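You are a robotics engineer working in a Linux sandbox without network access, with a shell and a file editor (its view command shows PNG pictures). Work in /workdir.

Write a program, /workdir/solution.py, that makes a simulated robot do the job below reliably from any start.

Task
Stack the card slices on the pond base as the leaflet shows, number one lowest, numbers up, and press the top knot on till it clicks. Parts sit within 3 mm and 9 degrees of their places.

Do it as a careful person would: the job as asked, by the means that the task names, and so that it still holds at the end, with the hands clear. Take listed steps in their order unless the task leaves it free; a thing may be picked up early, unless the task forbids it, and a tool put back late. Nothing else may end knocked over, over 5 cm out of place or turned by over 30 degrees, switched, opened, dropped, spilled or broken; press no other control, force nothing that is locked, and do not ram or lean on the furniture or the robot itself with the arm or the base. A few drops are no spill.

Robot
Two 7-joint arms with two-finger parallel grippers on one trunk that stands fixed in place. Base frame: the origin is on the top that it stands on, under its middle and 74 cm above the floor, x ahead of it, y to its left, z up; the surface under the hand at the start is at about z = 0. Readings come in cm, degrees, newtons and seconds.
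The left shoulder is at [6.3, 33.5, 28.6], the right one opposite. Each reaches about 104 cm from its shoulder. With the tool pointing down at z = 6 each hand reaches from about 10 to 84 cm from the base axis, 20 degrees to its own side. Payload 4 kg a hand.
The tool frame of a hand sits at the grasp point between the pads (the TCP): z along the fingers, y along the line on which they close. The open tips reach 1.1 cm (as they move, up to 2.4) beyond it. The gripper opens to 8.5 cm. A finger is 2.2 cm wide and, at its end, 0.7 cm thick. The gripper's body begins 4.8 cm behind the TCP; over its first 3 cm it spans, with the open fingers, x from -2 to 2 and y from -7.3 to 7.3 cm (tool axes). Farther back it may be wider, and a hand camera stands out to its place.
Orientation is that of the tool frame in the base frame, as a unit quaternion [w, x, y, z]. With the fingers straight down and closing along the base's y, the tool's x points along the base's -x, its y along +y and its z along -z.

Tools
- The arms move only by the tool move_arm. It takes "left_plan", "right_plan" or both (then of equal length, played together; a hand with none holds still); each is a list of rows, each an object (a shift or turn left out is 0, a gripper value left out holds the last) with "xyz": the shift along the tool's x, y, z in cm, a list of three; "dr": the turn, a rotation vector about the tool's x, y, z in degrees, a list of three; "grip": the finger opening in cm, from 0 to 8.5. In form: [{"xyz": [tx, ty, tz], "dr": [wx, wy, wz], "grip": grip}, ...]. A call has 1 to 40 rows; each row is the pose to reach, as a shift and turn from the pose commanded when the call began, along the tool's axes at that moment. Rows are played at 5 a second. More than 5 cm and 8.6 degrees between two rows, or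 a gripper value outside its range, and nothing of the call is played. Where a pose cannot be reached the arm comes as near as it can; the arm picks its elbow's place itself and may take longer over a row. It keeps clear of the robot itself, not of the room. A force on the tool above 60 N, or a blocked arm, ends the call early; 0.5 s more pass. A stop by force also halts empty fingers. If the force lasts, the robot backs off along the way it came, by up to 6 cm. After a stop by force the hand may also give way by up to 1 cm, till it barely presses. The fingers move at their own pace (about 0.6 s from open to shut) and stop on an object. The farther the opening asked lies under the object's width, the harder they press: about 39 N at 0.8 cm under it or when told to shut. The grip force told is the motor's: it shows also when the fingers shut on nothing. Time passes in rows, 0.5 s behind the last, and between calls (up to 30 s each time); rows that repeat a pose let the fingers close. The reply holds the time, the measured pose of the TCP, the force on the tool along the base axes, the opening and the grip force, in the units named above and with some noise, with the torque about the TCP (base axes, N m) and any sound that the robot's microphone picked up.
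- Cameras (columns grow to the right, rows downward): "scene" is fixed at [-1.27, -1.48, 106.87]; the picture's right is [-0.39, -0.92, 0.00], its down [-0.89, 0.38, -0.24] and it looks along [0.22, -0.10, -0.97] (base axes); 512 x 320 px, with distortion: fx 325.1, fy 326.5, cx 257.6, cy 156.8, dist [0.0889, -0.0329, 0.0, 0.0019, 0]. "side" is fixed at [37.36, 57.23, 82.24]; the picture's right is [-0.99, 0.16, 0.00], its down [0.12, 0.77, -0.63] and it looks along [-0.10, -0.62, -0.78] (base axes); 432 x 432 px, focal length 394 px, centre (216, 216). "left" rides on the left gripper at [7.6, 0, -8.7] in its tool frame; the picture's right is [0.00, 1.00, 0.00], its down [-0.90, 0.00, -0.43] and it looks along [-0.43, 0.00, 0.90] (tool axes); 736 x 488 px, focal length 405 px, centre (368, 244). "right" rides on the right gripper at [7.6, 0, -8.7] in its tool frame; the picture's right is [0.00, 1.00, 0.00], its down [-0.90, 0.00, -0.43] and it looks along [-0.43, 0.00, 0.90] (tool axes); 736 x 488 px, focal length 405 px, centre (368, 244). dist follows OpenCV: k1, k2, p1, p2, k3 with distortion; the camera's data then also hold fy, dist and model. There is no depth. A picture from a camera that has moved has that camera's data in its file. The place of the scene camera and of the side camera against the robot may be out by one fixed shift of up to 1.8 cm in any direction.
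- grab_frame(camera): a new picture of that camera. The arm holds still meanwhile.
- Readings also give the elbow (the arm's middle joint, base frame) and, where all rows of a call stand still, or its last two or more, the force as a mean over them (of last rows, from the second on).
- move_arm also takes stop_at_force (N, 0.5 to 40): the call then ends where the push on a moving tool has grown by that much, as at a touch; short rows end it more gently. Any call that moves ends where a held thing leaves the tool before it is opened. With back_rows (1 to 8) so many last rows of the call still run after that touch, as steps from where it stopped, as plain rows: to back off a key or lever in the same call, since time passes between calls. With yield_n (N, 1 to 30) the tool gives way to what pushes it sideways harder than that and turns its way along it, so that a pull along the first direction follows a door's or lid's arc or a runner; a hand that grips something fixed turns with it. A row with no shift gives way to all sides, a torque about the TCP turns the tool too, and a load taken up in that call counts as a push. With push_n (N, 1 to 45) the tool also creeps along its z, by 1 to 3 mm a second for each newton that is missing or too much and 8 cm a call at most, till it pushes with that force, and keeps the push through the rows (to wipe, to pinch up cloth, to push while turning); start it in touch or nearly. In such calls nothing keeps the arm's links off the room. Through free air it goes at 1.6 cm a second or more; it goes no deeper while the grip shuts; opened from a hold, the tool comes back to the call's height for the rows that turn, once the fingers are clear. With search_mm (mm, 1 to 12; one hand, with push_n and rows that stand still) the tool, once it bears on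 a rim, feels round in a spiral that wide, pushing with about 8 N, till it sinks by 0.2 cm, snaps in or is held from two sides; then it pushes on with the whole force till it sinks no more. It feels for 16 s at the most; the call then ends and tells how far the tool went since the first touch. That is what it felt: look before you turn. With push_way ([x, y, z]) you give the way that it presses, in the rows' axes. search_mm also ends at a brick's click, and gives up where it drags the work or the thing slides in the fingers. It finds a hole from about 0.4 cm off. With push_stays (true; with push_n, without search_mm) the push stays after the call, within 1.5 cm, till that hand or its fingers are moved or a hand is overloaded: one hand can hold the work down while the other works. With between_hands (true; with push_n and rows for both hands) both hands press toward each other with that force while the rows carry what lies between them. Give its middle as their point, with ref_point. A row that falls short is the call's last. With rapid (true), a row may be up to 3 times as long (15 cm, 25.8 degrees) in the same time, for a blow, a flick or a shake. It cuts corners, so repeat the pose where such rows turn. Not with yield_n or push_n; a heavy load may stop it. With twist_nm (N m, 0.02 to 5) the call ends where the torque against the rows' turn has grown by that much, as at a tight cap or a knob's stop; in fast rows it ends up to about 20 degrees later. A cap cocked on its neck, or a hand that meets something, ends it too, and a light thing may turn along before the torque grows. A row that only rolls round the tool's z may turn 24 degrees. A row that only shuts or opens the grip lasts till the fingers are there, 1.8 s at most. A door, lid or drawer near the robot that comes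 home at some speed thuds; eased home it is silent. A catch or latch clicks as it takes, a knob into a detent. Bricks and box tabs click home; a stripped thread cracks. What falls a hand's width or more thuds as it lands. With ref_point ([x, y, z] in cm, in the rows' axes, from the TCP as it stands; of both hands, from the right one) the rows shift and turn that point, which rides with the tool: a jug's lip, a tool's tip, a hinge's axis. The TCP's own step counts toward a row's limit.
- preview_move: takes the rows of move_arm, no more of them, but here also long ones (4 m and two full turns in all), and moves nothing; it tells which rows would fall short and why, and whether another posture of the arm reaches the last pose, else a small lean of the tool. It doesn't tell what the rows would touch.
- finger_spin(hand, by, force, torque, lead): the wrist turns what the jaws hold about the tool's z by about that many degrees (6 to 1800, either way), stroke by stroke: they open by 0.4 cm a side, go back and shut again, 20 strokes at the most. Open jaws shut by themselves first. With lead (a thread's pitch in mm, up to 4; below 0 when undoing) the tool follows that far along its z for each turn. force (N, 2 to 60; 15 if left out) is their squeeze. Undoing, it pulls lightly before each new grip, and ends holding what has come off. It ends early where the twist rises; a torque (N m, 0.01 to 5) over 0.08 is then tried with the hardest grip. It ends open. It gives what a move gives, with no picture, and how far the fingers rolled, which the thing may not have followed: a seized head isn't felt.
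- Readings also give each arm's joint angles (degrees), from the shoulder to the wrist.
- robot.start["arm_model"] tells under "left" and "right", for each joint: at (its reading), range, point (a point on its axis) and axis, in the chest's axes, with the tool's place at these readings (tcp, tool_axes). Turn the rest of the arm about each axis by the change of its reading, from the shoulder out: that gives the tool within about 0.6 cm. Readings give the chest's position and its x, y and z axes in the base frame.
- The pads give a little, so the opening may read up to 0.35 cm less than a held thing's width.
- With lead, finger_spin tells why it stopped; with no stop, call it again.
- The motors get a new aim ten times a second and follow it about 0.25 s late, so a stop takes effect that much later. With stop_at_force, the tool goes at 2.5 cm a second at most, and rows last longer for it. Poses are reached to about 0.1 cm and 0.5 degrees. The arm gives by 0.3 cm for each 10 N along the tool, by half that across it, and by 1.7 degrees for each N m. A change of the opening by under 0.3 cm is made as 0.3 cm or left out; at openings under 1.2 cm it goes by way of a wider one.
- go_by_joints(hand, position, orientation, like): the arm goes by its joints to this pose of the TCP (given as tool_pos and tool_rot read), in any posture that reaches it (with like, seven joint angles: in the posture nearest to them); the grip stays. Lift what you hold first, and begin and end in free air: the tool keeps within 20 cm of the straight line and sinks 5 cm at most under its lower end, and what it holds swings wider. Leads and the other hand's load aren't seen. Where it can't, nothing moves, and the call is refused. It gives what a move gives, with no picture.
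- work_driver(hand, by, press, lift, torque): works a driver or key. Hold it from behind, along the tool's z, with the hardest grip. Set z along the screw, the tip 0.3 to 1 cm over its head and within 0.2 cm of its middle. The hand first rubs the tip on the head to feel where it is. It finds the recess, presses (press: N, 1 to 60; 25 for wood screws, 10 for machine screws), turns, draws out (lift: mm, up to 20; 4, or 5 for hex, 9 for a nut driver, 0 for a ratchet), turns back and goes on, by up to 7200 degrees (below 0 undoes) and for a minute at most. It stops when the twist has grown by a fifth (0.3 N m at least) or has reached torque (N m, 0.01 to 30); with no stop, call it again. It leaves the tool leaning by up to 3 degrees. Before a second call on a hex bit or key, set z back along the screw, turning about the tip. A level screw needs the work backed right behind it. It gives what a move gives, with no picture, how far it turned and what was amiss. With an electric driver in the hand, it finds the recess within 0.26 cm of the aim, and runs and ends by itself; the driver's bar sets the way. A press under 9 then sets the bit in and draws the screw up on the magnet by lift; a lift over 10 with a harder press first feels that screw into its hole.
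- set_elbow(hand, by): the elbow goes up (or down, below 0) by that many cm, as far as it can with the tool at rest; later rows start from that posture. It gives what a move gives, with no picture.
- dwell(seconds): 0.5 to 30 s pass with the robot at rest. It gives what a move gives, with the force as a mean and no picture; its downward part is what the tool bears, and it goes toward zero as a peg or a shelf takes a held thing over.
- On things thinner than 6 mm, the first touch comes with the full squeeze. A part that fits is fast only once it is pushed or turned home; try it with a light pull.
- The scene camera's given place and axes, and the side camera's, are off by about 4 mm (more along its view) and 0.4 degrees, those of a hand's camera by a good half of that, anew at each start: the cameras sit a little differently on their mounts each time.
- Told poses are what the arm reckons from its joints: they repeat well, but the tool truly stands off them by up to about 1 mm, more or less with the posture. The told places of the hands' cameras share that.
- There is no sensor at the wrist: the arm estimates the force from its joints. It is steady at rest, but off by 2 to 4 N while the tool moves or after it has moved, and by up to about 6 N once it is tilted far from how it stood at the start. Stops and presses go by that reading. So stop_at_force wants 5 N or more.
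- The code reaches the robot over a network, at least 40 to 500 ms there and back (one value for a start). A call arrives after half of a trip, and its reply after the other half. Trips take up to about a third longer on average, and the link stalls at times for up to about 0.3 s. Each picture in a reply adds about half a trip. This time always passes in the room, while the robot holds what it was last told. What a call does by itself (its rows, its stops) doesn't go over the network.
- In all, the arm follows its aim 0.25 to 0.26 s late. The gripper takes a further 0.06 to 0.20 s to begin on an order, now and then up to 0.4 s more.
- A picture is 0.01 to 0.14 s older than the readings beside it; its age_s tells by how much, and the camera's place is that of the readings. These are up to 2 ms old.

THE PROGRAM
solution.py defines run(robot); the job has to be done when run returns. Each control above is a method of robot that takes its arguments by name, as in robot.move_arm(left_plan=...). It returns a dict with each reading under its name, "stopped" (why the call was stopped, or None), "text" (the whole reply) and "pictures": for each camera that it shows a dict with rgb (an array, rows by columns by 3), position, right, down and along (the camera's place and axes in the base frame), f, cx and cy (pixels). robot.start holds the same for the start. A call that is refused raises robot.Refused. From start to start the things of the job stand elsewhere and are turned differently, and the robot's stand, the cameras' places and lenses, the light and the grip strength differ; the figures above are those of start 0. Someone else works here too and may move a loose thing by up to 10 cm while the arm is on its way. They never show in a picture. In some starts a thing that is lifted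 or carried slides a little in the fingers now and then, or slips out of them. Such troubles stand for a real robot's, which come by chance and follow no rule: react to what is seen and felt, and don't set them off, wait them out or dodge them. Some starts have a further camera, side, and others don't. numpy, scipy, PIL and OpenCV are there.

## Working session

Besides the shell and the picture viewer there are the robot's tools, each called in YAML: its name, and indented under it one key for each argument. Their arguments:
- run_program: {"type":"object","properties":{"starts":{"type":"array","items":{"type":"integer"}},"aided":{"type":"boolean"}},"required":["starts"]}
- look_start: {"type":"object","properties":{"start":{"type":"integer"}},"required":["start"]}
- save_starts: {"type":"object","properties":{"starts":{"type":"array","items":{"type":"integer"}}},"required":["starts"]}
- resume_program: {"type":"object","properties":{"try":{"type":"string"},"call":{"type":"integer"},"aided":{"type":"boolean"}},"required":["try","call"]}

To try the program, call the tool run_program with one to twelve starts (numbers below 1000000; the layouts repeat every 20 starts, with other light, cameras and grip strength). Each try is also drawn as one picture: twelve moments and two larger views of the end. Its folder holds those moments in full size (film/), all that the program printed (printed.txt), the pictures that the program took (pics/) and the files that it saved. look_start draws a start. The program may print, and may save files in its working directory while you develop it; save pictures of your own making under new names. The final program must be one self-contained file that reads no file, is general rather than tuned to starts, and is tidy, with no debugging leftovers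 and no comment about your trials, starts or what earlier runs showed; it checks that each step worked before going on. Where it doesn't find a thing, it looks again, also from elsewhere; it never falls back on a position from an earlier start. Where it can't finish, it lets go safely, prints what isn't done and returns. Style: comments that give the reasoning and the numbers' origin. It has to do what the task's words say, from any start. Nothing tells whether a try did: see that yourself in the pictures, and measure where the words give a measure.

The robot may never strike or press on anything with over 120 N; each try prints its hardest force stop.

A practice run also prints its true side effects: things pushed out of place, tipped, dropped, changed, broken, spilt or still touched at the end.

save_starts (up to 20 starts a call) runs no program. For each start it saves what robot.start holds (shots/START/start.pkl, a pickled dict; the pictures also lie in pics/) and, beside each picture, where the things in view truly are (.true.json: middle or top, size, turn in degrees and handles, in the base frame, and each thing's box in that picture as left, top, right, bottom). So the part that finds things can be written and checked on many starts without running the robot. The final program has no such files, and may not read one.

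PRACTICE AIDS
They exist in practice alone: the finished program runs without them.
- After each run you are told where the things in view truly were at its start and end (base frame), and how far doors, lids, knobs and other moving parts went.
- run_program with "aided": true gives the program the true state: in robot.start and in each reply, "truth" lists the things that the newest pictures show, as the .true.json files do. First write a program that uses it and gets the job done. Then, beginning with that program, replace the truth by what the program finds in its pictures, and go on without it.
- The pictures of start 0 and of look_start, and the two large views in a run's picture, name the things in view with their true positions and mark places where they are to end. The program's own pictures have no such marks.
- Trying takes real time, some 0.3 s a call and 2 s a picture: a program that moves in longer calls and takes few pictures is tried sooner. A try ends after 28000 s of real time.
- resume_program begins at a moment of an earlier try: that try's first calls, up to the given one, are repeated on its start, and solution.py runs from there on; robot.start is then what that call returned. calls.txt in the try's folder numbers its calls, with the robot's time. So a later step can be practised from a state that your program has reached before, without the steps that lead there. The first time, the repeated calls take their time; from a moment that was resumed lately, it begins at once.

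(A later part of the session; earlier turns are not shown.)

```bash
cd /workdir && cat parts/50_world.py parts/60_arm.py
```

```text
# --------------------------------------------------------------------------
# What stands where, and how near a hand comes to it.
# --------------------------------------------------------------------------

def sheet(corners, step):
    """Points all over a flat four-sided face."""
    a, b, _, d = corners
    u, v = (np.linspace(0, 1, int(np.linalg.norm(side) / step) + 2) for side in (b - a, d - a))
    return (a + u[:, None, None] * (b - a) + v[None, :, None] * (d - a)).reshape(-1, 3)


def skin_of(number):
    """Points about 4 mm apart on a part's surface."""
    if number == KNOT:
        return np.r_[knot_solid()[::4], ring(KNOT_RADIUS, KNOT_RADIUS, KNOT_SHOULDER / 2, n=12)]
    rim, middle = RIM[number], middle_of(number) * [1, 1, 0]
    face = [spaced(middle + share * (rim - middle), 0.8) + THICK * UP for share in (0.25, 0.5, 0.75)]
    wall = [spaced(rim, 0.4) + z * UP for z in (0, THICK / 2, THICK)]
    return np.concatenate(face + wall + solids_of(number)[1:])


def balls(points, radius=0.0):
    return np.c_[points, np.full(len(points), radius)]


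SKIN = {number: skin_of(number) for number in PARTS}
POSTS_SKIN = np.concatenate([rectangle(POST, POST, z) for z in np.arange(0, POST_HEIGHT + 0.1, 0.55)]
                            + [ring(PEG, PEG, z, n=8) for z in (PEG_TOP - 0.5, PEG_TOP)]
                            + [ring(DOWEL, DOWEL, z, HOLE_GAP, 6) for z in np.linspace(0, DOWEL_TOP, 12)])
# The leaflet is light card and gives way, so where there is no other way a finger may brush it by 3 mm.
LEAFLET_SKIN = np.concatenate([sheet(leaflet_face(4.0), 0.5), sheet(leaflet_face(), 1.0)]
                              + [spaced(leaflet_solid()[corners], 1.0) for corners in ([0, 3, 5], [1, 2, 4])]) + [0.4, 0, 0]
WRIST_RADIUS = 7.5   # round the wrist's middle joint, with the end of the forearm
DOUBT = 0.5   # the two arms' cameras disagree by up to this much about a place
WALL_BEHIND, WALL_BESIDE = 40.0, 69.0  # from the board's middle to the walls and the shelf round the table
# The mast between the arms, as a row of balls, and the surfaces of the two columns that the arms stand on.
TRUNK = np.concatenate([balls(np.linspace((0, 0, 0), (0, 0, 70), 30), 7.0)]
                       + [balls(ring(4.9, 4.9, z, 6.3, 24) + [0, y, 0]) for y in (-33.5, 33.5) for z in range(0, 30, 2)])


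class Hand:
    """A hand, with what it holds, as blocks in the tool frame."""

    def __init__(self, opening, load=None, held=None):
        blocks = finger_blocks(opening) + HAND_BODY
        if load:
            (x0, y0, z0), (x1, y1, z1) = SKIN[load].min(0), SKIN[load].max(0)
            blocks = blocks + [apply(held, block((x0, x1, y0, y1, z0), (x0, x1, y0, y1, z1)))]
        blocks = np.array(blocks)
        a, b, c = (blocks[:, corners] for corners in ([0, 4, 0, 2, 0, 1], [1, 5, 1, 3, 2, 3], [2, 6, 4, 6, 4, 5]))
        normals = unit(np.cross(b - a, c - a))
        normals *= np.sign(np.sum(normals * (a - blocks.mean(1, keepdims=True)), -1, keepdims=True))
        self.normals, self.offsets = normals.reshape(-1, 3), np.sum(normals * a, -1).ravel()
        self.corners = blocks.reshape(-1, 3)
        self.low, self.high = self.corners.min(0), self.corners.max(0)

    def room(self, T, obstacles):
        """The distance to the nearest of these balls, if that is under 2 cm."""
        local, margin = apply(inv(T), obstacles[:, :3]), obstacles[:, 3:] + 2
        near = ((local > self.low - margin) & (local < self.high + margin)).all(1)
        if not near.any():
            return 2.0
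        sides = (local[near] @ self.normals.T - self.offsets).reshape(near.sum(), -1, 6)
        beyond = np.maximum(np.maximum(sides[..., ::2], sides[..., 1::2]), 0)  # each pair of opposite faces
        return min(2.0, np.min(np.linalg.norm(beyond, axis=2).min(1) - obstacles[near, 3]))

    def lowest(self, T):
        return apply(T, self.corners)[:, 2].min()


EMPTY_HANDS = [Hand(opening) for opening in np.arange(0, FULL_OPEN + 0.05, 0.1)]


def hand_of(opening):
    return EMPTY_HANDS[int(round(10 * np.clip(opening, 0, FULL_OPEN)))]


class World:
    def __init__(self):
        self.board = self.leaflet = self.base = None
        self.parts = {}   # the poses of the loose parts, by number
        self.stack = 0    # how many parts are on the post

    def seat(self, number):
        return self.base @ shift(z=POST_HEIGHT if number == KNOT else (number - 1) * THICK)

    def stacked(self):
        return [(number, self.seat(number)) for number in PARTS[:self.stack]]

    def loose_solids(self, but=None):
        return [apply(T, solid) for number, T in self.parts.items() if number != but for solid in solids_of(number)]

    def post_top(self):
        return apply(self.base, PEG_TOP * UP)

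    def on_post(self, T):
        x, y, z = (inv(self.base) @ T)[:3, 3]
        return np.hypot(x, y) < 0.4 and z < PEG_TOP

    def ground(self, points, margin=0.0):
        """The height of the table, the board or the pond under these points, with the last two wider by a margin."""
        on_board = (abs(apply(inv(self.board), points)[..., :2]) < np.add(BOARD[:2], margin)).all(-1)
        oval = (apply(inv(self.base), points)[..., :2] - [POND[3], 0]) / np.add(POND[:2], margin)
        return np.where(np.sum(oval**2, -1) < 1, BOARD[2] + POND[2], on_board * BOARD[2])

    def support(self, points, loose=(), margin=0.0):
        """The same, but counting the stack and these loose slices, each (number, pose)."""
        height = self.ground(points, margin)
        for number, T in [*self.stacked(), *loose]:
            if number != KNOT:
                local, normals = apply(inv(face_up(T)), points), outwards(RIM[number])
                within = (local @ normals.T - np.sum(RIM[number] * normals, 1)).max(1) < margin
                top = points[:, 2] - local[:, 2] + THICK
                height = np.where(within & (local[:, 2] > 0.1), np.maximum(height, top), height)
        return height

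    def air_under(self, number, T):
        """The gap between a part and what it should rest on; below 0 it would be sunk in."""
        if self.on_post(T) and T[2, 3] > self.seat(number)[2, 3] - 0.4:
            return 0.0
        # A part that is noted at the very same place is this one under another number, not one beneath it.
        beneath = [(n, P) for n, P in self.parts.items()
                   if n != number and 1.5 < np.linalg.norm(centre_of(n, P) - centre_of(number, T)) < 12]
        points = apply(T, SKIN[number])
        least, most = (np.min(points[:, 2] - self.support(points, beneath, margin)) for margin in (DOUBT, -DOUBT))
        return np.clip(0, least, most)

    def note(self, number, T):
        """Enter a loose part. Its height is seen only to some millimetres, so it is set on what bears it."""
        self.parts[number] = shift(z=-np.clip(self.air_under(number, T), -0.6, 0.6)) @ T


class Obstacles:
    """All that a hand must keep off just now, but for the part that it is after."""

    def __init__(self, world, other_arm, but=None):
        self.world = world
        self.things, self.steps = np.r_[TRUNK, other_arm], np.zeros((0, 4))
        if world.base is not None:
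            loose = [apply(T, SKIN[n]) for n, T in world.parts.items() if n != but]
            fixed = [apply(world.base, POSTS_SKIN), apply(world.leaflet, LEAFLET_SKIN)]
            self.things = np.r_[self.things, balls(np.concatenate(loose + fixed))]
            stacked = [apply(T, SKIN[n]) for n, T in world.stacked()]
            edges = [apply(world.board, spaced(rectangle(*BOARD), 0.5)), apply(world.base, spaced(POND_RIM, 0.5))]
            self.steps = balls(np.concatenate(stacked + edges))

    def room(self, hand, T):
        """The distance of the hand and the wrist from the things and from the walls."""
        wrist = apply(T, -WRIST * UP)
        beside = np.min(np.linalg.norm(self.things[:, :3] - wrist, axis=1) - self.things[:, 3]) - WRIST_RADIUS
        room = min(hand.room(T, self.things), beside)
        if self.world.base is None:
            return room
        x, y, _ = apply(inv(self.world.board), np.r_[apply(T, hand.corners), wrist + ring(WRIST_RADIUS, WRIST_RADIUS, n=4)]).T
        return min(room, WALL_BEHIND - x.max(), WALL_BESIDE - abs(y).max())

    def air(self, hand, T):
        """The hand's height over the table, the board, the pond and the stack."""
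        corners = apply(T, hand.corners)
        ground = self.world.ground(corners) if self.world.base is not None else 0
        return min(hand.room(T, self.steps), np.min(corners[:, 2] - ground))

# --------------------------------------------------------------------------
# Moving an arm.
# --------------------------------------------------------------------------

ROW_SHIFT, ROW_TURN = 4.5, 8.0                   # a row may have 5 cm and 8.6 degrees
OVER_POST = BOARD[2] + POND[2] + PEG_TOP + 3.0   # long ways are made above this height
CLEAR = 1.3                                      # the distance kept from things on the way, where there is room
TOUCH = 7.0                                      # N; the force reading is off by up to 4 N while the arm moves


class Setback(Exception):
    """A step did not work out."""


def lifted(T, by):
    return shift(z=by) @ T


def straight(start, goal, step=ROW_SHIFT):
    distance, angle = gap(start, goal)
    count = int(max(1, np.ceil(distance / step), np.ceil(angle / ROW_TURN)))
    return [between(start, goal, (i + 1) / count) for i in range(count)]


class Arm:
    def __init__(self, robot, side, world):
        self.robot, self.side, self.world = robot, side, world
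        self.outward = 1 if side == "left" else -1
        model = robot.start["arm_model"][side]
        self.limits = np.array(model["range"])
        self.signs = np.array([-self.outward, 1, self.outward, 1, self.outward, 1, self.outward])  # mirror images
        self.shoulder = np.array(robot.start["chest position"]) + [*model["point"][0][:2], 0]
        # Nearer the shoulder the upper arm would stand upright, and the elbow could swing out any way from there.
        self.park = hand_pose((47, 40 * self.outward, 42), 110 * self.outward)
        self.other = None
        self.load, self.held = None, None   # the number of the part in the hand and its pose in the tool frame
        self.sounds = ""                    # all that was heard
        self.mount = MOUNT
        self.bias = np.zeros(3)             # from the tool's reading to where the camera's data have it
        self.note(robot.start)
        self.at = self.real                 # the commanded pose, from which rows count

    def note(self, reply):
        w, x, y, z = reply[self.side + "_tool_rot"]
        self.real = pose(reply[self.side + "_tool_pos"] + self.bias, Rotation.from_quat([x, y, z, w]).as_matrix())
        self.joints = np.array(reply[self.side + "_joint angles"])
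        self.opening = reply[self.side + "_opening"]
        self.force = np.array(reply[self.side + "_contact_force"])  #DBG
        self.squeeze = reply[self.side + "_finger_force"]
        self.sounds += str(reply.get("heard") or "")

    def order(self, control, **arguments):
        try:
            reply = control(**arguments)
        except self.robot.Refused as refusal:
            raise Setback(f"the robot refused ({refusal})") from refusal
        self.note(reply)
        return reply

    def picture(self):
        return self.robot.grab_frame(camera=self.side)["pictures"][self.side]

    def look(self):
        view = View(self.picture(), self.mount, self.opening)
        change = (view.tool - self.real)[:3, 3] / 2  # by halves, as readings scatter by 0.2 mm
        self.bias, self.at, self.real = self.bias + change, pose(change) @ self.at, view.tool
        return view.without([apply(view.tool @ self.held, s) for s in solids_of(self.load)]) if self.load else view

    def posture(self, T):
        """The joint angles for a pose with the elbow straight up, or None if it is out of reach."""
        way = T[:3, 3] - WRIST * T[:3, 2] - self.shoulder
        length = np.linalg.norm(way)
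        cos = (length**2 - UPPER_ARM**2 - FOREARM**2) / (2 * UPPER_ARM * FOREARM)
        if abs(cos) >= 1:
            return None
        bend = np.arccos(cos)
        lean = np.arccos(way[2] / length) - np.arctan2(FOREARM * np.sin(bend), UPPER_ARM + FOREARM * cos)
        heading, lean, bend = np.degrees([np.arctan2(way[1], way[0]), lean, bend])
        M = (turn("z", heading) @ turn("y", lean + bend)).T @ T
        side = np.degrees(np.arctan2(M[1, 2], M[0, 2]))
        flex = tilt_of(M)
        roll = np.degrees(np.arctan2(M[0, 1] - M[1, 0], -M[0, 0] - M[1, 1]))  # of the fifth and last joint together
        if abs(side) > 90 and flex < 60:  # a nearly straight wrist bends backwards rather than turning round
            side, flex = wrap(side + 180), -flex
        q = np.r_[heading, lean, 0, bend, side, flex, roll - side] * self.signs
        return q if (q[:6] > self.limits[:6, 0] + 2).all() and (q[:6] < self.limits[:6, 1] - 2).all() else None

    def chain(self, q):
        """The frames of the elbow, the wrist and the tool at these joint angles."""
        a = q * self.signs
        elbow = pose(self.shoulder) @ turn("z", a[0]) @ turn("y", a[1]) @ turn("z", a[2]) @ shift(z=UPPER_ARM)
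        wrist = elbow @ turn("y", a[3]) @ shift(z=FOREARM)
        return elbow, wrist, wrist @ turn("z", a[4]) @ turn("y", a[5]) @ turn("z", a[6] + 180) @ shift(z=WRIST)

    def strain(self, T):
        """A cost for nearing a joint's limit or a straight wrist, where the arm follows badly."""
        q = self.posture(T)
        if q is None:
            return np.inf
        # With a straight wrist the fifth and last joints share one axis, and the elbow makes up for it.
        roll = abs(q[6] + q[4] * np.interp(abs(q[5]), (10, 25), (1, 0)))
        if max(roll, abs(q[6] + q[4])) > 165:
            return np.inf
        return 0.1 * (max(roll - 125, 0) + max(abs(q[4]) - 80, 0) + 0.6 * max(25 - q[5], 0) + max(q[5] - 100, 0)
                      + 3 * max(q[3] - 136, 0) + max(35 - q[3], 0))

    def bulk(self, q):
        """The arm as a row of balls."""
        elbow, wrist, tool = self.chain(q)
        links = [self.shoulder, elbow[:3, 3], wrist[:3, 3], apply(tool, (0, 0, -10))]
        return np.concatenate([balls(np.linspace(a, b, 12), 6.0) for a, b in zip(links, links[1:])]
                              + [balls(apply(tool, [(0, 0, -3), (5, 0, -11)]), 8.0)])

    def obstacles(self, but=None):
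        return Obstacles(self.world, self.other.bulk(self.other.joints), but or self.load)

    def polar(self, T):
        """A pose as the wrist's bearing and distance from the shoulder, the TCP's height, and a lean and roll."""
        x, y, _ = T[:3, 3] - WRIST * T[:3, 2] - self.shoulder
        bearing = np.degrees(np.arctan2(y, x))
        M = turn("z", -bearing) @ T @ turn("x", 180)
        lean = unit(np.cross(UP, M[:3, 2])) * np.radians(tilt_of(M))
        return np.r_[bearing, np.hypot(x, y), T[2, 3], lean[:2], yaw_of(rotation(-lean) @ M[:3, :3])]

    def swing(self, start, goal, bulge):
        """Rows that swing about the shoulder, so that the wrist keeps its distance and doesn't wind up."""
        first, last = self.polar(start), self.polar(goal)
        rows, before = [start], start
        for share in np.linspace(0, 1, 160)[1:]:
            bearing, distance, height, x, y, roll = first + share * (last - first)
            distance += bulge * np.sin(np.pi * share)
            T = (pose(self.shoulder) @ turn("z", bearing) @ pose((distance, 0, 0), rotation((x, y, 0)))
                 @ turn("z", roll) @ turn("x", 180) @ shift(z=WRIST))
            T[2, 3] = height
            distance, angle = gap(rows[-1], T)
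            if distance > ROW_SHIFT or angle > ROW_TURN:
                rows.append(before)
            before = T
        return rows[1:] + [goal]

    def route(self, start, goal, hand, obstacles):
        """Rows from start to goal that keep the hand clear, or None: straight if it is near, else up and over."""
        def room(T):
            return min(obstacles.room(hand, T), obstacles.air(hand, T))

        def is_clear(first, rows, needed):
            steps = [T for a, b in zip([first] + rows, rows) for T in straight(a, b, 2.3)]
            return all(self.posture(T) is not None and room(T) >= min(needed, CLEAR) - 0.05 for T in steps)

        def way_up(T, extra):
            """A pose at travelling height, right over T or else aslant."""
            rise = max(OVER_POST + extra - hand.lowest(T), 0.01)
            tops = (pose(rise * slant) @ T for slant in [UP, *ring(0.3, 0.3, 1, n=8), *ring(0.7, 0.7, 1, n=8)])
            return next((top for top in tops if is_clear(T, straight(T, top), 0.7 * room(T))), None)

        if room(goal) < 0.05:
            return None
        distance, angle = gap(start, goal)
        if distance < 14 and angle < 35 and is_clear(start, straight(start, goal), 0.7 * min(room(start), room(goal))):
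            return straight(start, goal)
        for extra in (0, 6, 14):
            top, over = way_up(start, extra), way_up(goal, extra)
            for bulge in (0, 7, -7) if top is not None and over is not None else ():
                rows = self.swing(top, over, bulge)
                if is_clear(top, rows, max(0.7 * min(room(top), room(over)), 0.3)):
                    return straight(start, top) + rows + straight(over, goal)
        return None

    def plan_of(self, poses):
        moves = [inv(self.at) @ T for T in poses]
        return [{"xyz": D[:3, 3].tolist(), "dr": np.degrees(rotvec(D[:3, :3])).tolist()} for D in moves]

    def reaches(self, poses):
        """Ask the robot, which also knows where it would meet itself."""
        picked = np.unique(np.linspace(0, len(poses) - 1, 40).round().astype(int))
        try:
            reply = self.robot.preview_move(**{self.side + "_plan": self.plan_of([poses[i] for i in picked])})
        except self.robot.Refused:
            return False
        return "fall short" not in reply["text"]

    def play(self, poses, grip=None, **options):
        """Go through these poses, in as many calls as it takes. Gives the last reply."""
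        while True:
            count = 1
            while count < min(40, len(poses)) and gap(self.at, poses[count])[1] < 160:
                count += 1
            plan = self.plan_of(poses[:count])
            if grip is not None:
                plan[0]["grip"] = float(np.clip(grip, 0, FULL_OPEN))
            reply = self.order(self.robot.move_arm, **{self.side + "_plan": plan}, **options)
            distance, angle = gap(self.real, poses[count - 1])
            # Each move ends about 0.5 mm off at random, so the reading only nudges what is known to be commanded.
            arrived = not reply["stopped"] and distance < 0.4 and angle < 1.5
            self.at = between(poses[count - 1], self.real, 0.2) if arrived else self.real
            if self.load and (self.squeeze < 3 or "left the tool" in (reply["stopped"] or "")):
                self.load = None
                raise Setback("it slipped out of the fingers")
            if reply["stopped"] or count == len(poses):
                return reply
            poses = straight(self.at, poses[count]) + poses[count + 1:]

    def move(self, poses, grip=None):
        """A move through free air, which has to arrive."""
        reply = self.play(poses, grip)
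        distance, angle = gap(self.at, poses[-1])
        if reply["stopped"] or distance > 1.0 or angle > 3:
            raise Setback(f"the {self.side} hand did not arrive ({reply['stopped'] or 'it fell short'})")

    def feel(self, goal, step=0.5):
        """Go slowly until the hand arrives or meets something. Gives the distance that is left."""
        self.play(straight(self.at, goal, step) + [goal], stop_at_force=TOUCH)
        return gap(self.real, goal)[0]

    def travel(self, goal, grip=None):
        hand = Hand(max(self.opening, grip or 0), self.load, self.held)
        rows = self.route(self.at, goal, hand, self.obstacles())
        if rows is None:
            raise Setback(f"the {self.side} hand has no free way")
        self.move(rows, grip)

    def rise(self, by):
        self.move(straight(self.at, lifted(self.at, by), 2.0))

    def downwards(self):
        """In the tool's axes."""
        return (-self.at[2, :3]).tolist()

    def set_grip(self, opening):
        self.play([self.at], opening)

    def elbow_off(self, wanted):
        return gap(self.chain(self.joints)[0], self.chain(wanted)[0])[0]

    def raise_elbow(self):
        """The plans count on an elbow that is up, but it drifts as the arm moves, and a wall is near."""
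        wanted = self.posture(self.at)
        if wanted is not None and self.elbow_off(wanted) > 9:
            with contextlib.suppress(Setback):
                self.order(self.robot.set_elbow, hand=self.side, by=20)
                self.at = self.real

    def untwist(self):
        """Bring an arm that is in another posture into the usual one. The hand swings, so it must be high up."""
        goal = self.at if self.posture(self.at) is not None else hand_pose(self.at[:3, 3], 25 * self.outward)
        wanted = self.posture(goal)
        if wanted is not None and (self.elbow_off(wanted) > 12 or abs(self.joints - wanted).max() > 60):
            x, y, z, w = Rotation.from_matrix(goal[:3, :3]).as_quat()
            with contextlib.suppress(Setback):
                self.order(self.robot.go_by_joints, hand=self.side, position=goal[:3, 3].tolist(),
                           orientation=[w, x, y, z], like=wanted.tolist())
                self.at = self.real

    def retire(self):
        if gap(self.at, self.park)[0] > 2:
            self.travel(self.park)
            self.raise_elbow()
            self.untwist()
```

```bash
cd /workdir && cat parts/70_plan.py
```

```text
# --------------------------------------------------------------------------
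# Choosing a grasp that works both where a part lies and where it has to go.
# --------------------------------------------------------------------------

HOVER, LOOK = 5.0, 13.0   # distances from which the hand looks at a part before it takes it
RELEASE = 0.9             # how much wider than a part the fingers open to let it go
NUDGE = 4.0               # how far a part that can't be taken is pushed: the room that a finger needs, and some
EASY_REACH = np.array([36.0, 0.0, 0.0])


class Grasp:
    """The tool's pose in a part's frame, the width between the pads and a cost for how poorly it holds."""

    def __init__(self, tool, width, cost=0.0, exact=True):
        self.tool, self.width, self.cost = tool, width, cost
        self.exact = exact  # else it only serves to lay the part down somewhere better


def pitched(pitch, width):
    """The tool pitched about the closing line, camera upwards, with the pads' lowest corners at height 0.

    A pitched pad reaches deep only near that corner, so the line of touch (x = 0) is put there.
    """
    side, inset = (1 if pitch >= 0 else -1), np.interp(abs(pitch), (0, 10, 20, 45, 70), (PAD_HALF, 0.8, 0.5, 0, -0.5))
    return shift(side * inset) @ turn("y", pitch) @ DOWN @ shift(side * PAD_HALF, 0, -tip_reach(width))


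def slice_grasps(number, T):
    """Slices are taken by their edge where they are widest; anywhere else the fingers would squeeze them out."""
    upper = inv(T) @ face_up(T)
    up = (T @ upper)[2, :3]
    if number in BODY:
        headings, width = (0, 180), 2 * BODY[number][2]
    else:
        level = np.degrees(np.arctan2(up[1], up[0]))  # closing along the line that it leans about
        headings, width = [*range(0, 360, 15), level, level + 180], 2 * DISC[number]
    for heading in headings:
        frame = upper @ shift(*middle_of(number)) @ turn("z", heading)
        slope = np.degrees(np.arcsin((T @ frame)[2, 1]))
        # A pad must not rest on an eye, which stands 38 degrees off the beak's line.
        cost = 4 * (number == EYES and 7 < abs(wrap(2 * heading)) / 2 < 70)
        for roll in [0] + ([-slope / 2, -0.75 * slope, -slope] if abs(slope) > 6 else []):
            sin, cos = abs(np.sin(np.radians(roll))), np.cos(np.radians(roll))
            across = width * cos + THICK * sin
            # Pitched farther with the camera down, the hand would see the slice edge on.
            for pitch in (-30, -20, -10, 0, 10, 20, 30, 40, 50, 55, 60, 65):
                for bite in (0.82, 0.62, 0.42):  # how far down the wall the pads reach
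                    tool = frame @ turn("x", roll) @ shift(z=THICK / 2 - bite - width / 2 * sin) @ pitched(pitch, across)
                    yield Grasp(tool, across, cost + 0.06 * abs(pitch) + 0.4 * abs(roll) + 14 * (0.82 - bite),
                                exact=T[2, 2] > 0 and abs(roll) < 8 and bite > 0.5)


def knot_grasps(T):
    """The knot is taken across its barrel, with the pads clear of its foot; failing that, any way."""
    reach, barrel = tip_reach(2 * KNOT_RADIUS), np.outer(np.linspace(0, KNOT_SHOULDER, 15), UP)
    up = np.degrees(np.arctan2(T[2, 1], T[2, 0]))
    pad = np.array([(-PAD_HALF, 0, reach), (PAD_HALF, 0, reach)])
    for round_it in ((0, -15, 15, -30, 30) if tilt_of(T) > 30 else range(0, 360, 30)):
        for slant in range(0, 101, 10):  # between the fingers and the knot's axis
            for flip in (0, 180):
                axes = turn("y", slant) @ DOWN @ turn("z", flip)
                for beyond in (0.7, 0.5):  # how far the pads pass the knot's axis
                    corners = apply(axes, pad)
                    place = shift(-beyond - corners[:, 0].min() if slant else 0, 0, 0.2 - corners[:, 2].min())
                    tool = turn("z", up + round_it) @ place @ axes
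                    line = apply(inv(tool), barrel)
                    touch = KNOT_SHOULDER * np.mean((abs(line[:, 0]) < PAD_HALF - 0.1) & (line[:, 2] < reach - 0.1))
                    if touch > 0.4:
                        yield Grasp(tool, 2 * KNOT_RADIUS, 5 * (1.2 - touch) + 0.02 * slant + 5 * (0.7 - beyond))
    for yaw in range(0, 360, 15):
        frame = inv(T) @ pose(centre_of(KNOT, T)) @ turn("z", yaw)
        skew, width = abs(frame[2, 1]), np.ptp(apply(inv(frame), knot_solid())[:, 1])  # skew 1: from end to end
        for pitch in (0, -15, 15, -30, 30, 45):
            for beyond in (0.65, 0.4):
                cost = 25 * skew * (1 - skew) + 3 * skew + 0.06 * abs(pitch) + 10 * (0.65 - beyond)
                yield Grasp(frame @ shift(z=-beyond) @ pitched(pitch, width), width, cost, exact=False)


def seat_targets(number, world):
    """The poses on the post as (cost, pose). The knot is round and may sit any way round."""
    return [(0, world.seat(number) @ turn("z", yaw)) for yaw in (range(0, 360, 15) if number == KNOT else [0])]


def clutter(world, but):
    """The places, seen from above, of all that a part should keep away from if it is to be easy to take."""
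    things = [apply(T, SKIN[number][::4]) for number, T in world.parts.items() if number != but]
    things += [apply(world.base, spaced(share * POND_RIM, 1.0)) for share in (1.0, 0.6, 0.2)]
    things += [apply(world.board, spaced(rectangle(*BOARD), 1.0)), apply(world.leaflet, spaced(leaflet_solid()[4:], 1.0))]
    return cKDTree(np.concatenate(things)[:, :2])


def fallen(number, T):
    """Where a tilted slice comes to lie: it tips over about its lowest edge."""
    skin = apply(T, SKIN[number])
    edge = pose(skin[np.argmin(skin[:, 2])])
    level = rotation(unit(np.cross(face_up(T)[:3, 2], UP)) * np.radians(tilt_of(face_up(T))))
    return T if number == KNOT else edge @ pose(rot=level) @ inv(edge) @ T


def rest_targets(number, world):
    """For a grasp, the poses in which to let the part go on the most open spots within easy reach.

    A slice that lay face down is stood on its edge and a little beyond, so that it falls face up.
    If this grasp doesn't allow that, it is laid down as it was, but where the next grasp may.
    """
    near, grid = clutter(world, number), table_grid(0, 1, (24, 46, -38, 39)).reshape(-1, 3)
    grid[:, 2] = world.ground(grid)
    worth = np.minimum(near.query(grid[:, :2])[0], 9) - 0.08 * np.linalg.norm(grid - world.base[:3, 3], axis=1)
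    steepest = np.degrees(np.arctan(np.ptp(SKIN[number][:, 0]) / THICK)) - 9  # safely short of its point of balance
    spots = []
    for _ in range(4):
        spots.append((worth.max(), grid[np.argmax(worth)]))
        worth[np.linalg.norm(grid - spots[-1][1], axis=1) < 10] = -np.inf

    def targets(grasp):
        leans = []
        for pitch in range(-75, 76, 5):
            T = hand_pose((0, 0, 0), 0, pitch) @ inv(grasp.tool)
            tilt = min(tilt_of(T), abs(tilt_of(T) - 90)) if number == KNOT else tilt_of(T)
            bottom = apply(T, SKIN[number])[:, 2].min()
            drop = max(bottom - hand_of(grasp.width).lowest(T @ grasp.tool), 0) + 0.1
            if (tilt < steepest or tilt > 172) and drop < 4:
                T = shift(*-centre_of(number, fallen(number, T))[:2], drop - bottom) @ T
                leans.append((0.1 * tilt + 25 * (tilt > 90) + 2 * drop + 0.03 * abs(pitch), T, fallen(number, T)))
        found = []
        for (cost, T, flat), (value, spot), yaw in itertools.product(
                sorted(leans, key=lambda lean: lean[0])[:8], spots, range(0, 360, 30)):
            move = pose(spot) @ turn("z", yaw)
            room = near.query(apply(move @ flat, SKIN[number][::8])[:, :2])[0].min()
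            # A long slice is easiest to put on if it already points the right way.
            askew = abs(wrap(yaw_of(move @ flat) - yaw_of(world.base))) * (number in BODY)
            if room > 0.6:
                found.append((cost + 0.4 * (spots[0][0] - value) + 2 * max(2.5 - room, 0) + 0.01 * askew, move @ T))
        return sorted(found, key=lambda target: target[0])
    return targets


class Plan:
    def __init__(self, arm, grasp, opening, final):
        self.arm, self.grasp, self.opening = arm, grasp, opening
        self.final = final   # whether it ends on the post
        self.target = self.way = None


def backed(T, by):
    return T @ shift(z=-by)


def over_post(T, part):
    """The hand's pose T, lifted till a part that it holds at that pose is higher than the post."""
    return lifted(T, max(OVER_POST - part[2, 3], 0))


def way_out(number, T, world, hand):
    """The hand's poses as it takes up a part: out from under the duck's body, then up, over the post if that is near."""
    skin = apply(T, SKIN[number][::3])

    def is_covered(points):
        return (world.support(points + PEG_TOP * UP, margin=0.3) > np.maximum(world.ground(points, 0.3), points[:, 2]) + 0.5).any()

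    slides = (far * way for far in range(12) for way in ring(1, 1, n=12))
    free = pose(next(slide for slide in slides if not is_covered(skin + slide)) + 0.2 * UP) @ hand
    lift = max(OVER_POST - T[2, 3], HOVER) if np.linalg.norm((T - world.base)[:2, 3]) < 5 else HOVER
    return straight(hand, free, 1.0) + straight(free, lifted(free, lift), 1.7)


def pose_cost(arm, obstacles, hands, T, others):
    """A cost for having the hand at T and at the other poses on its way; infinite if it can't be there."""
    cost = max(arm.strain(P) for P in [T] + others)
    if cost == np.inf or min(obstacles.air(hand, T) for hand in hands) < 0.08:
        return np.inf
    room = min(obstacles.room(hands[0], P) for P in [T] + others)
    return cost + 4 * max(0.9 - room, 0) + 15 * max(0.45 - room, 0) if room > 0.1 else np.inf


def pick_cost(plan, number, T, obstacles):
    pick, hands = T @ plan.grasp.tool, (hand_of(plan.opening), hand_of(plan.grasp.width))
    cost = pose_cost(plan.arm, obstacles, hands, pick, [backed(pick, HOVER), backed(pick, LOOK), lifted(pick, LOOK)])
    return cost if cost < np.inf and hands[0].room(pick, balls(apply(T, SKIN[number]))) > 0.15 else np.inf


def best_target(arm, obstacles, grasp, targets, short=0.0):
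    """The cost and pose of the best of the targets, each (cost, pose), if the hand may stop so far short of it."""
    best, hands = (np.inf, None), (hand_of(grasp.width + RELEASE), hand_of(grasp.width))
    for cost, T in targets:
        if cost < best[0]:
            place = T @ grasp.tool
            others = [over_post(place, T)] + ([] if obstacles.world.on_post(T) else [backed(place, LOOK)])
            cost += pose_cost(arm, obstacles, hands, lifted(place, short), others)
            if cost < best[0]:
                best = (cost, T)
    return best


def repeat_cost(arm, T, tried):
    """What has been tried before, each (arm, pose), did not work out; so something else is better."""
    return 3 * sum(by is arm and np.less(gap(P, T), (1.5, 14)).all() for by, P in tried)


def plans(number, final, arms, world, tried):
    """Ways to take a loose part to the post or to an open spot, the best first."""
    T, seats, rests = world.parts[number], seat_targets(number, world), rest_targets(number, world)
    grasps = [g for g in (knot_grasps(T) if number == KNOT else slice_grasps(number, T)) if g.exact or not final]
    obstacles = {arm: Obstacles(world, arm.other.bulk(arm.other.posture(arm.other.park)), number) for arm in arms}
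    queue = []
    for arm in arms:
        for grasp in grasps:
            pick = T @ grasp.tool
            if pick[2, 2] < -0.35:  # the hand comes from above
                # Other things equal, the nearer arm, and a hand that need not turn far.
                cost = grasp.cost - 0.03 * arm.outward * T[1, 3] + 0.005 * gap(arm.at, pick)[1]
                cost += repeat_cost(arm, pick, tried)
                for slack, extra in ((1.6, 0), (0.7, 2)):
                    queue.append((cost + extra, len(queue), Plan(arm, grasp, min(grasp.width + slack, FULL_OPEN), final)))
    heapq.heapify(queue)
    while queue:  # the costs that take long to work out are added only to plans that still lead
        cost, index, plan = heapq.heappop(queue)
        arm, grasp = plan.arm, plan.grasp
        if plan.target is None:
            cost += pick_cost(plan, number, T, obstacles[arm])
            if cost < np.inf:
                extra, plan.target = best_target(arm, obstacles[arm], grasp, seats if final else rests(grasp))
                if plan.target is not None:
                    heapq.heappush(queue, (cost + extra, index, plan))
            continue
        pick, place = T @ grasp.tool, plan.target @ grasp.tool
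        there = arm.route(arm.at, backed(pick, LOOK), hand_of(max(plan.opening, arm.opening)), obstacles[arm])
        on = there and arm.route(way_out(number, T, world, pick)[-1], over_post(place, plan.target),
                                 Hand(grasp.width, number, inv(grasp.tool)), obstacles[arm])
        if on:
            plan.way = there + straight(there[-1], pick) + on + straight(on[-1], place)
            yield plan


def nudges(number, points, arms, world, tried):
    """Ways to push the part at these points into the open with the shut fingers, as (arm, from, to), the best first.

    The fingers push with their flat outer side, which stays upright however far the hand leans to keep off the duck.
    """
    near, shut = clutter(world, number), [hand_of(0)]
    obstacles = {arm: Obstacles(world, arm.other.bulk(arm.other.posture(arm.other.park)), number) for arm in arms}
    low, high, middle = points[:, 2].min(), points[:, 2].max(), points.mean(0)
    options = []
    for way, length in itertools.product(ring(1, 1, n=24), (NUDGE, NUDGE / 2)):
        across, ahead = np.cross(way, UP), [points + share * length * way for share in (0.25, 0.5, 0.75, 1)]
        # It may climb the board's edge, but the pond is loose and must not be pushed along.
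        if max((world.support(p + 0.6 * UP, margin=-DOUBT) - p[:, 2]).max() for p in ahead) > BOARD[2] + 0.1:
            continue
        rooms = np.minimum(near.query(np.array(ahead)[..., :2])[0], 3)
        cost = 0.25 * np.linalg.norm((middle + length * way - EASY_REACH)[:2]) - np.sum(rooms.min(1) + rooms.mean(1)) - length
        for height, off in itertools.product(np.linspace(low + 0.3, high - 0.5, 3), (0, -0.7, 0.7, -1.3, 1.3)):
            met = points[(points[:, 2] > height) & (points[:, 2] < height + PAD_LENGTH)]
            aim = np.r_[met[:, :2].mean(0), height] + off * across
            aside, along = abs((points - aim) @ across), (points - aim) @ way
            in_line = aside < aside.min() + PAD_HALF
            rear = along[in_line].min()
            if points[in_line & (along < rear + 0.8), 2].max() < height + 0.25:  # the fingers would ride up its face
                continue
            for arm, flip, pitch in itertools.product(arms, (90, -90), (0, -20, 20, 40, 60, 75)):
                heading = np.degrees(np.arctan2(way[1], way[0])) + flip
                start = pose(aim + (rear - 1.7) * way) @ turn("z", heading) @ pitched(pitch, 0)
                extra = height - low + 2 * abs(off) + 0.05 * abs(pitch) - 0.03 * arm.outward * middle[1]
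                options.append((cost + extra + repeat_cost(arm, start, tried), arm, start, pose((length + 1) * way) @ start))
    for _, arm, start, end in sorted(options, key=lambda option: option[0]):
        way = [start] + straight(start, end, 1.5)
        if (all(pose_cost(arm, obstacles[arm], shut, T, [backed(T, HOVER), backed(T, LOOK)]) < 8 for T in way)
                and min(shut[0].room(T, balls(points)) for T in (start, backed(start, HOVER / 2))) > 0.2):
            yield arm, start, end
```

```bash
cd /workdir && cat parts/80_job.py
```

```text
# --------------------------------------------------------------------------
# The job.
# --------------------------------------------------------------------------

SURVEY_HEIGHT = 34.0   # well over the leaflet, whose place isn't known at first
SQUEEZE = 1.3          # the fingers press hardest from 0.8 cm under a thing's width
MOST_STEPS = 24        # for one part; it takes 2 if all goes well, and 8 if it is dropped and lands face down


class GiveUp(Exception):
    """The job can't be finished."""


def name_of(number):
    return "the top knot" if number == KNOT else f"slice {number}"


def spun_like(T, other):
    """The round knot's pose T, turned about its own axis to be most like another."""
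    x = (inv(T) @ other)[:2, :2]
    return T @ turn("z", np.degrees(np.arctan2(x[1, 0] - x[0, 1], x[0, 0] + x[1, 1])))


class Job:
    def __init__(self, robot):
        self.world = World()
        left, right = self.arms = [Arm(robot, side, self.world) for side in ("left", "right")]
        left.other, right.other = right, left
        self.arm = left       # the one that works; the other waits out of its way
        self.trust = {}       # how sure each loose part's pose is
        self.sighted = None   # the arm and the hand's pose for which the post's place was last measured
        self.tried = []       # the picks so far for the part that is next, each (arm, pose)
        self.misses = 0       # failed tries to put on the part that is held
        self.clicked = False

    def use(self, arm):
        self.arm = arm.other
        arm.other.retire()
        self.arm = arm

    # ---- Looking about.

    def lookouts(self):
        """Arms and poses from which to see the table; the first four show all of it."""
        for x, ys, turned in ((33, (42, 12), 0), (42, (24, 0), 50), (24, (18, -4), -30), (42, (42,), -40)):
            for arm in self.arms:
                for y in ys:
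                    yield arm, hand_pose((x, y * arm.outward, SURVEY_HEIGHT), (90 + turned) * arm.outward, 8)

    def visit(self, arm, T):
        """Bring an open hand to a lookout, if it can get there."""
        try:
            self.use(arm)
            arm.travel(T, FULL_OPEN)
            return True
        except Setback:
            return False

    def get_ready(self):
        for arm in self.arms:
            arm.play(straight(arm.at, lifted(arm.at, max(SURVEY_HEIGHT - arm.at[2, 3], 0))), FULL_OPEN)
        for arm in sorted(self.arms, key=lambda arm: -arm.outward * arm.at[1, 3]):
            arm.untwist()
            with contextlib.suppress(Setback):
                arm.retire()

    def survey(self):
        """Calibrate the cameras and find the board, the leaflet, the base and the loose parts."""
        world, pictures, mounts = self.world, [], {arm: [] for arm in self.arms}
        for arm, T in self.lookouts():
            if not self.visit(arm, T):
                continue
            pictures.append((arm, arm.picture(), arm.opening))
            mounts[arm].append(camera_mount(*pictures[-1][1:]))
            arm.mount = max(mounts[arm], key=lambda entry: entry[1])[0]
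            if len(pictures) < 4 or not all(mounts.values()):
                continue
            views = [View(picture, arm.mount, opening) for arm, picture, opening in pictures]
            board, base = find_board(views), find_base(views, world.stack)
            leaflet = None if board is None else find_leaflet(views, board)
            if base is not None and leaflet is not None:
                world.board, world.leaflet, world.base = board, leaflet, base
                for view in views:
                    self.study(view)
                dbg_world(self)  #DBG
                return
        raise GiveUp("the pond base, its board or the leaflet was not found")

    def masked(self, view):
        """The view without the posts and the leaflet, which has pictures of the parts."""
        world = self.world
        return view.without([apply(world.base, s) for s in post_solids()] + [apply(world.leaflet, leaflet_solid())])

    def study(self, view, lost=None):
        """Bring the loose parts up to date with a picture. Gives the numbers of those that it shows."""
        world, view = self.world, self.masked(view)
        self.trust = {number: min(trust, 0.95) for number, trust in self.trust.items()}  # things may have been moved
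        found = find_slices(view, SLICES[world.stack:], world)
        seen = [number for number in found if self.accept(view, number, *found[number])]
        if lost in SLICES and (lost not in seen or found[lost][0] < 0.9):
            steep = find_slices(view, [lost], world, STANDING).get(lost)
            seen += [lost] * bool(steep and (lost not in seen or steep[0] > found[lost][0]) and self.accept(view, lost, *steep))
        knot = find_knot(view, world)
        return seen + [KNOT] * bool(knot and self.accept(view, KNOT, *knot))

    def accept(self, view, number, merit, T):
        """Take a finding for true unless a surer one speaks against it. Near pictures count more."""
        parts, middle = self.world.parts, centre_of(number, T)
        trust = merit + 0.005 * view.scale(middle)
        rivals = [n for n, P in parts.items() if np.linalg.norm(centre_of(n, P) - middle) < 1.5]
        if any(self.trust[n] > trust for n in rivals) or (number in parts and trust < min(self.trust[number], 0.85)):
            return number in rivals
        for n in rivals:
            del parts[n]
        self.world.note(number, T)
        self.trust[number] = trust
        return True

    def check_post(self, number, views):
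        """Whether these views show the part on the post. It counts as stacked only if it is right down."""
        world, seat = self.world, self.world.seat(number)
        T = find_on_post([view.without([apply(world.base, s) for s in post_solids()]) for view in views], number, world)
        dbg_post(self, number, T)  #DBG
        if T is None:
            return False
        seated = T[2, 3] - seat[2, 3] < 0.3 and (self.clicked if number == KNOT else gap(seat, T)[1] < 6)
        if seated:
            world.stack = number
        else:
            world.parts[number], self.trust[number] = T, 1.0
        return True

    def search(self, number):
        """Find a part that fell or was moved: under the hand, on the post, then from ever farther lookouts."""
        world, near = self.world, self.arm.at[:3, 3]
        self.arm.set_grip(FULL_OPEN)

        def is_found(views):
            return any([number in self.study(view, number) for view in views]) and self.trust.get(number, 0) > 0.92

        if is_found([self.arm.look()]):
            return
        stops = sorted(self.lookouts(), key=lambda entry: np.linalg.norm(entry[1][:3, 3] - near))
        stops.insert(0 if np.linalg.norm((near - world.post_top())[:2]) < 10 else 4, None)
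        for stop in stops:
            if stop is None:
                upright = hand_pose(world.post_top(), 90 * self.arm.outward)
                views = self.sights(upright)
                if self.check_post(number, views):
                    return
            else:
                views = [self.arm.look()] if self.visit(*stop) else []
            if is_found(views):
                return
        if number not in world.parts:
            raise GiveUp(f"{name_of(number)} was not found")

    # ---- Measuring where the post is.

    def sights(self, place):
        """Pictures of the post from both sides, with the hand turned much as at that place."""
        arm, top, views = self.arm, self.world.post_top(), []
        upright = pose(rot=rotation(unit(np.cross(place[:3, 2], -UP)) * np.radians(180 - tilt_of(place)))) @ place
        hand, obstacles = Hand(arm.opening, arm.load, arm.held), arm.obstacles()
        for side in sorted((6, -6), key=lambda side: side * (arm.at[:3, 3] - top) @ place[:3, 1]):
            for share, aside in itertools.product((0, 0.3, 0.6, 1), (1, 0.6)):
                rot = between(place, upright, share)[:3, :3]
                # In the camera's frame the post's top is to stand beside the fingers, and 6 cm beyond them.
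                T = pose(top - rot @ apply(MOUNT, (aside * side, -1.5, 19)), rot)
                rows = arm.strain(T) < 5 and arm.route(arm.at, T, hand, obstacles)
                if rows and arm.reaches(rows):
                    arm.move(rows)
                    views.append(arm.look())
                    break
        return views

    def sight(self, place):
        """A hole has 0.4 mm of play, and an arm is off by 1 mm or more. So measure with the arm as it will stand."""
        world = self.world
        if self.sighted and self.sighted[0] is self.arm and gap(self.sighted[1], place)[1] < 25:
            return
        views = [view.without(world.loose_solids()) for view in self.sights(place)]
        found = fit(base_edges(world.stack), world.base, views, (0.3, 0.3, 0.1, 0.1, 0.1, 1.0), 0.4, 8, pivot=PEG_TOP * UP)
        dbg_base(self, found)  #DBG
        if quality(found) < 0.5:
            if not self.arm.load:
                self.survey()
            raise Setback("the post is not seen where it was")
        world.base, self.sighted = found.pose, (self.arm, place)

    # ---- Taking a part.

    def choose(self, number):
        """A plan that ends on the post or, failing that, on a spot where the part can be taken afresh; or None."""
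        for final in (True, False):
            for plan in itertools.islice(plans(number, final, self.arms, self.world, self.tried), 12):
                self.use(plan.arm)
                if plan.arm.reaches(plan.way):
                    dbg_plan(self, number, plan, final)  #DBG
                    return plan
                print("  refused by preview", plan.arm.side, plan.grasp.cost)  #DBG
        return None

    def refit(self, number, views):
        """A loose part's pose from near pictures, with its merit."""
        T, pivot = self.world.parts[number], middle_of(number)
        if number == KNOT:
            found = fit(knot_edges, T, views, (0.3, 0.3, 0.3, 8.0, 8.0, 8.0), 0.2, pivot=pivot)
            if quality(found) < 0.9:  # from afar, its two ends look much alike
                found = max(found, fit_knot(views, centre_of(KNOT, found.pose)), key=quality)
        else:
            found = fit_slice(views, T, number, reach=0.25)
        return found.pose, merit_of(found, number, views, self.world)

    def approach(self, number, plan):
        """Bring open fingers round a part, looking on the way, for somebody may move it. Gives its pose, or None."""
        world, arm, tool, views = self.world, self.arm, plan.grasp.tool, []
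        for distance in (LOOK, HOVER):
            before = world.parts[number]
            arm.travel(backed(before @ tool, distance), plan.opening)
            if distance == LOOK:
                arm.raise_elbow()
            views.append(arm.look())
            T, merit = self.refit(number, views)
            dbg_part(self, number, T, merit)  #DBG
            if merit < 0.7:
                del world.parts[number]
            self.study(views[-1])
            if merit < 0.7:
                return None
            T = spun_like(T, before) if number == KNOT else T
            world.note(number, T)
            self.trust[number] = merit + 0.1
            change = gap(before @ tool, world.parts[number] @ tool)
            if np.greater(change, (1.5, 12)).any() or (np.greater(change, (0.3, 5)).any() and pick_cost(
                    plan, number, world.parts[number], arm.obstacles(number)) == np.inf):
                print("  replan %.2f moved %.2f %.1f" % (merit, *change))  #DBG
                return None
        left = arm.feel(T @ tool)
        found = fit(edges_in_hand(number), T, [arm.look()], (0.15, 0.15, 0.05, 2.0, 2.0, 3.0), 0.25, pivot=middle_of(number))
        dbg_part(self, number, found.pose, quality(found))  #DBG
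        del world.parts[number]
        if left < 0.3 and quality(found) > 0.55 and gap(found.pose @ tool, T @ tool)[0] < 0.4:
            return found.pose
        print("  backing off", left)  #DBG
        arm.move(straight(arm.at, backed(arm.at, LOOK)))
        return None

    def take(self, number):
        world = self.world
        here = centre_of(number, world.parts[number])
        plan = self.choose(number) if sum(np.linalg.norm(P[:3, 3] - here) < 3.5 for _, P in self.tried) < 5 else None
        if plan is None:
            self.nudge(number, apply(world.parts[number], SKIN[number]))
            return
        arm, grasp = self.arm, plan.grasp
        self.tried.append((arm, world.parts[number] @ grasp.tool))
        if plan.final and not world.on_post(world.parts[number]):
            self.sight(plan.target @ grasp.tool)  # now, so that the part is carried no longer than need be
        T = self.approach(number, plan) if number in world.parts else None
        if T is None:
            return
        arm.set_grip(grasp.width - SQUEEZE)
        print("  grip", number, "width %.2f opening %.2f" % (grasp.width, arm.opening), arm.squeeze, arm.force)  #DBG
        if arm.squeeze < 3 or abs(arm.opening - grasp.width) > 0.7:
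            raise Setback("the fingers did not close on it")
        arm.load, arm.held = number, inv(arm.real) @ T
        self.misses = 0 if plan.final else 3
        arm.move(way_out(number, T, world, arm.at))
        self.weigh_up()

    def weigh_up(self):
        """Measure how the part sits between the fingers, where it may have slid."""
        arm = self.arm
        view = arm.look()
        found = find_in_hand(view.from_tool(), arm.load, arm.held)
        dbg_held(self, arm, found)  #DBG
        if quality(found) < 0.6:
            self.misses = 3
            raise Setback("it is not made out between the fingers")
        arm.held = found.pose
        return view

    def nudge(self, number, points):
        """Push a part that no hand can take to where it lies flat and has more room."""
        for arm, start, end in itertools.islice(nudges(number, points, self.arms, self.world, self.tried), 12):
            self.use(arm)
            rows = arm.route(arm.at, backed(start, HOVER), hand_of(arm.opening), arm.obstacles())
            if rows and arm.reaches(rows + [start, end]):
                print("  nudge", arm.side, start[:3, 3], end[:3, 3])  #DBG
                arm.move(rows, 0)
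                self.world.parts.pop(number, None)
                self.tried.append((arm, start))
                if arm.feel(start) < 0.3:
                    arm.feel(end)
                print("  nudged", arm.real[:3, 3], arm.force)  #DBG
                arm.play(straight(arm.at, backed(arm.at, LOOK)))
                return
        raise GiveUp(f"no hand can get at {name_of(number)}")

    # ---- Putting it down.

    def target_for(self, targets):
        """The best of the targets for the part as it is held, or None. If a finger lands first, it drops the last 2 mm."""
        arm = self.arm
        return best_target(arm, arm.obstacles(), Grasp(inv(arm.held), arm.opening), targets, 0.2)[1]

    def let_go(self):
        self.arm.load = None
        self.arm.set_grip(self.arm.opening + RELEASE)

    def lay_down(self):
        arm = self.arm
        targets = [(cost + repeat_cost(arm, T @ inv(arm.held), self.tried), T)
                   for cost, T in rest_targets(arm.load, self.world)(Grasp(inv(arm.held), arm.opening))]
        while (target := self.target_for(targets)) is not None:
            place = target @ inv(arm.held)
            rows = arm.route(arm.at, lifted(place, 2), Hand(arm.opening, arm.load, arm.held), arm.obstacles())
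            if rows and arm.reaches(rows + [place]):
                print("  lay down", target[:3, 3], "tilt %.0f lean %.0f" % (tilt_of(target), 180 - tilt_of(place)))  #DBG
                arm.move(rows)
                arm.feel(place)
                self.let_go()
                arm.move(straight(arm.at, backed(arm.at, LOOK), 2.0))
                return
            targets = [(cost, T) for cost, T in targets if not np.less(gap(T, target), (5, 40)).all()]
        raise Setback("there is no room to lay it down")

    def line_up(self, number):
        """Bring the held part just over the post's tip. Gives the hand's pose at the seat, or None if it can't get there."""
        world, arm = self.world, self.arm
        seat = self.target_for(seat_targets(number, world))
        if seat is None:
            return None
        self.sight(seat @ inv(arm.held))
        seat = spun_like(world.seat(number), seat) if number == KNOT else world.seat(number)
        above = world.post_top()[2] - seat[2, 3] + 0.8
        arm.travel(lifted(seat @ inv(arm.held), above + 1.5))
        view = self.weigh_up()
        found = fit(base_edges(world.stack), world.base, [view], (0.1, 0.1, 0.1, 0.1, 0.1, 0.5), 0.2, 3, pivot=PEG_TOP * UP)
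        print("  base check %.2f" % quality(found), found.seen, (found.pose - world.base)[:3, 3])  #DBG
        if found.seen[0] > 0.15 and found.score[0] < 0.4:
            raise Setback("the base has been moved")
        seat = spun_like(seat, arm.at @ arm.held) if number == KNOT else seat
        if self.target_for([(0, seat)]) is None:
            return None
        place = seat @ inv(arm.held)
        arm.move(straight(arm.at, lifted(place, above)))
        dbg_thread(self, arm, lifted(place, above))  #DBG
        return place

    def thread(self, place):
        """Guide a slice down the post to its seat; let go of early, it would tip and jam."""
        left = self.arm.feel(place)
        print("  thread left %.2f" % left, self.arm.force, "off", (self.arm.real - place)[:3, 3])  #DBG
        return left < 0.6

    def press(self, place):
        """Push the knot down till it clicks. If it lands beside the peg, the hand feels round for it."""
        arm = self.arm
        arm.sounds = ""
        left = arm.feel(place, 0.2)
        print("  knot left %.2f" % left, (arm.real - place)[:3, 3], arm.force)  #DBG
        try:
            for force in (12, 20, 30):  # push fits take 6 to 30 N
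                if "snap" not in arm.sounds:
                    search = {"search_mm": 4} if (arm.real - place)[2, 3] > 0.6 else {}
                    arm.play([arm.at] * 8, push_n=force, push_way=arm.downwards(), **search)
                    print("  push", force, search, (arm.real - place)[:3, 3], arm.force, arm.sounds)  #DBG
        finally:
            self.clicked = "snap" in arm.sounds
        return self.clicked

    def put_on(self, number):
        arm = self.arm
        place = self.line_up(number) if self.misses < 3 else None
        if place is None:
            self.lay_down()
        elif self.press(place) if number == KNOT else self.thread(place):
            self.let_go()
            arm.play(straight(arm.at, lifted(arm.at, 6), 2.0))
            self.check_post(number, [self.arm.look()])
        else:
            raise Setback("it caught on the post")

    # ---- The whole.

    def recover(self):
        """After a setback: let go of what is not held properly and get the hand up, straight off the post."""
        arm = self.arm
        self.sighted, self.misses = None, self.misses + 1
        with contextlib.suppress(Setback):
            if not arm.load and arm.squeeze > 3:
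                self.let_go()
            arm.rise(max(OVER_POST - Hand(arm.opening, arm.load, arm.held).lowest(arm.at), 0))

    def add(self, number):
        """Get the next part onto the post, doing at each step what its present state calls for."""
        self.sighted, self.tried = None, []
        for _ in range(MOST_STEPS):
            try:
                if self.arm.load:
                    self.put_on(number)
                elif number in self.world.parts:
                    self.take(number)
                else:
                    self.search(number)
            except Setback as setback:
                print(f"{name_of(number)}: {setback}; trying again")
                self.recover()
            if self.world.stack == number:
                return
        raise GiveUp(f"{name_of(number)} would not go on")

    def clear_hands(self):
        """Lay down what is still held, and take both hands well away from the work."""
        with contextlib.suppress(Setback):
            if self.arm.load:
                self.lay_down()
        with contextlib.suppress(Setback):
            if self.arm.load:
                self.arm.feel(lifted(self.arm.at, -self.arm.at[2, 3]))
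                self.let_go()
        self.recover()
        for arm in (self.arm.other, self.arm):
            with contextlib.suppress(Setback):
                arm.retire()


def run(robot):
    job = Job(robot)
    try:
        job.get_ready()
        job.survey()
        for number in PARTS:
            job.add(number)
        print("Done: all twelve slices are stacked and the top knot has clicked.")
    except (GiveUp, Setback) as trouble:
        print(f"Stopped, since {trouble}. Not put on: {', '.join(map(name_of, PARTS[job.world.stack:]))}.")
    finally:
        job.clear_hands()
```

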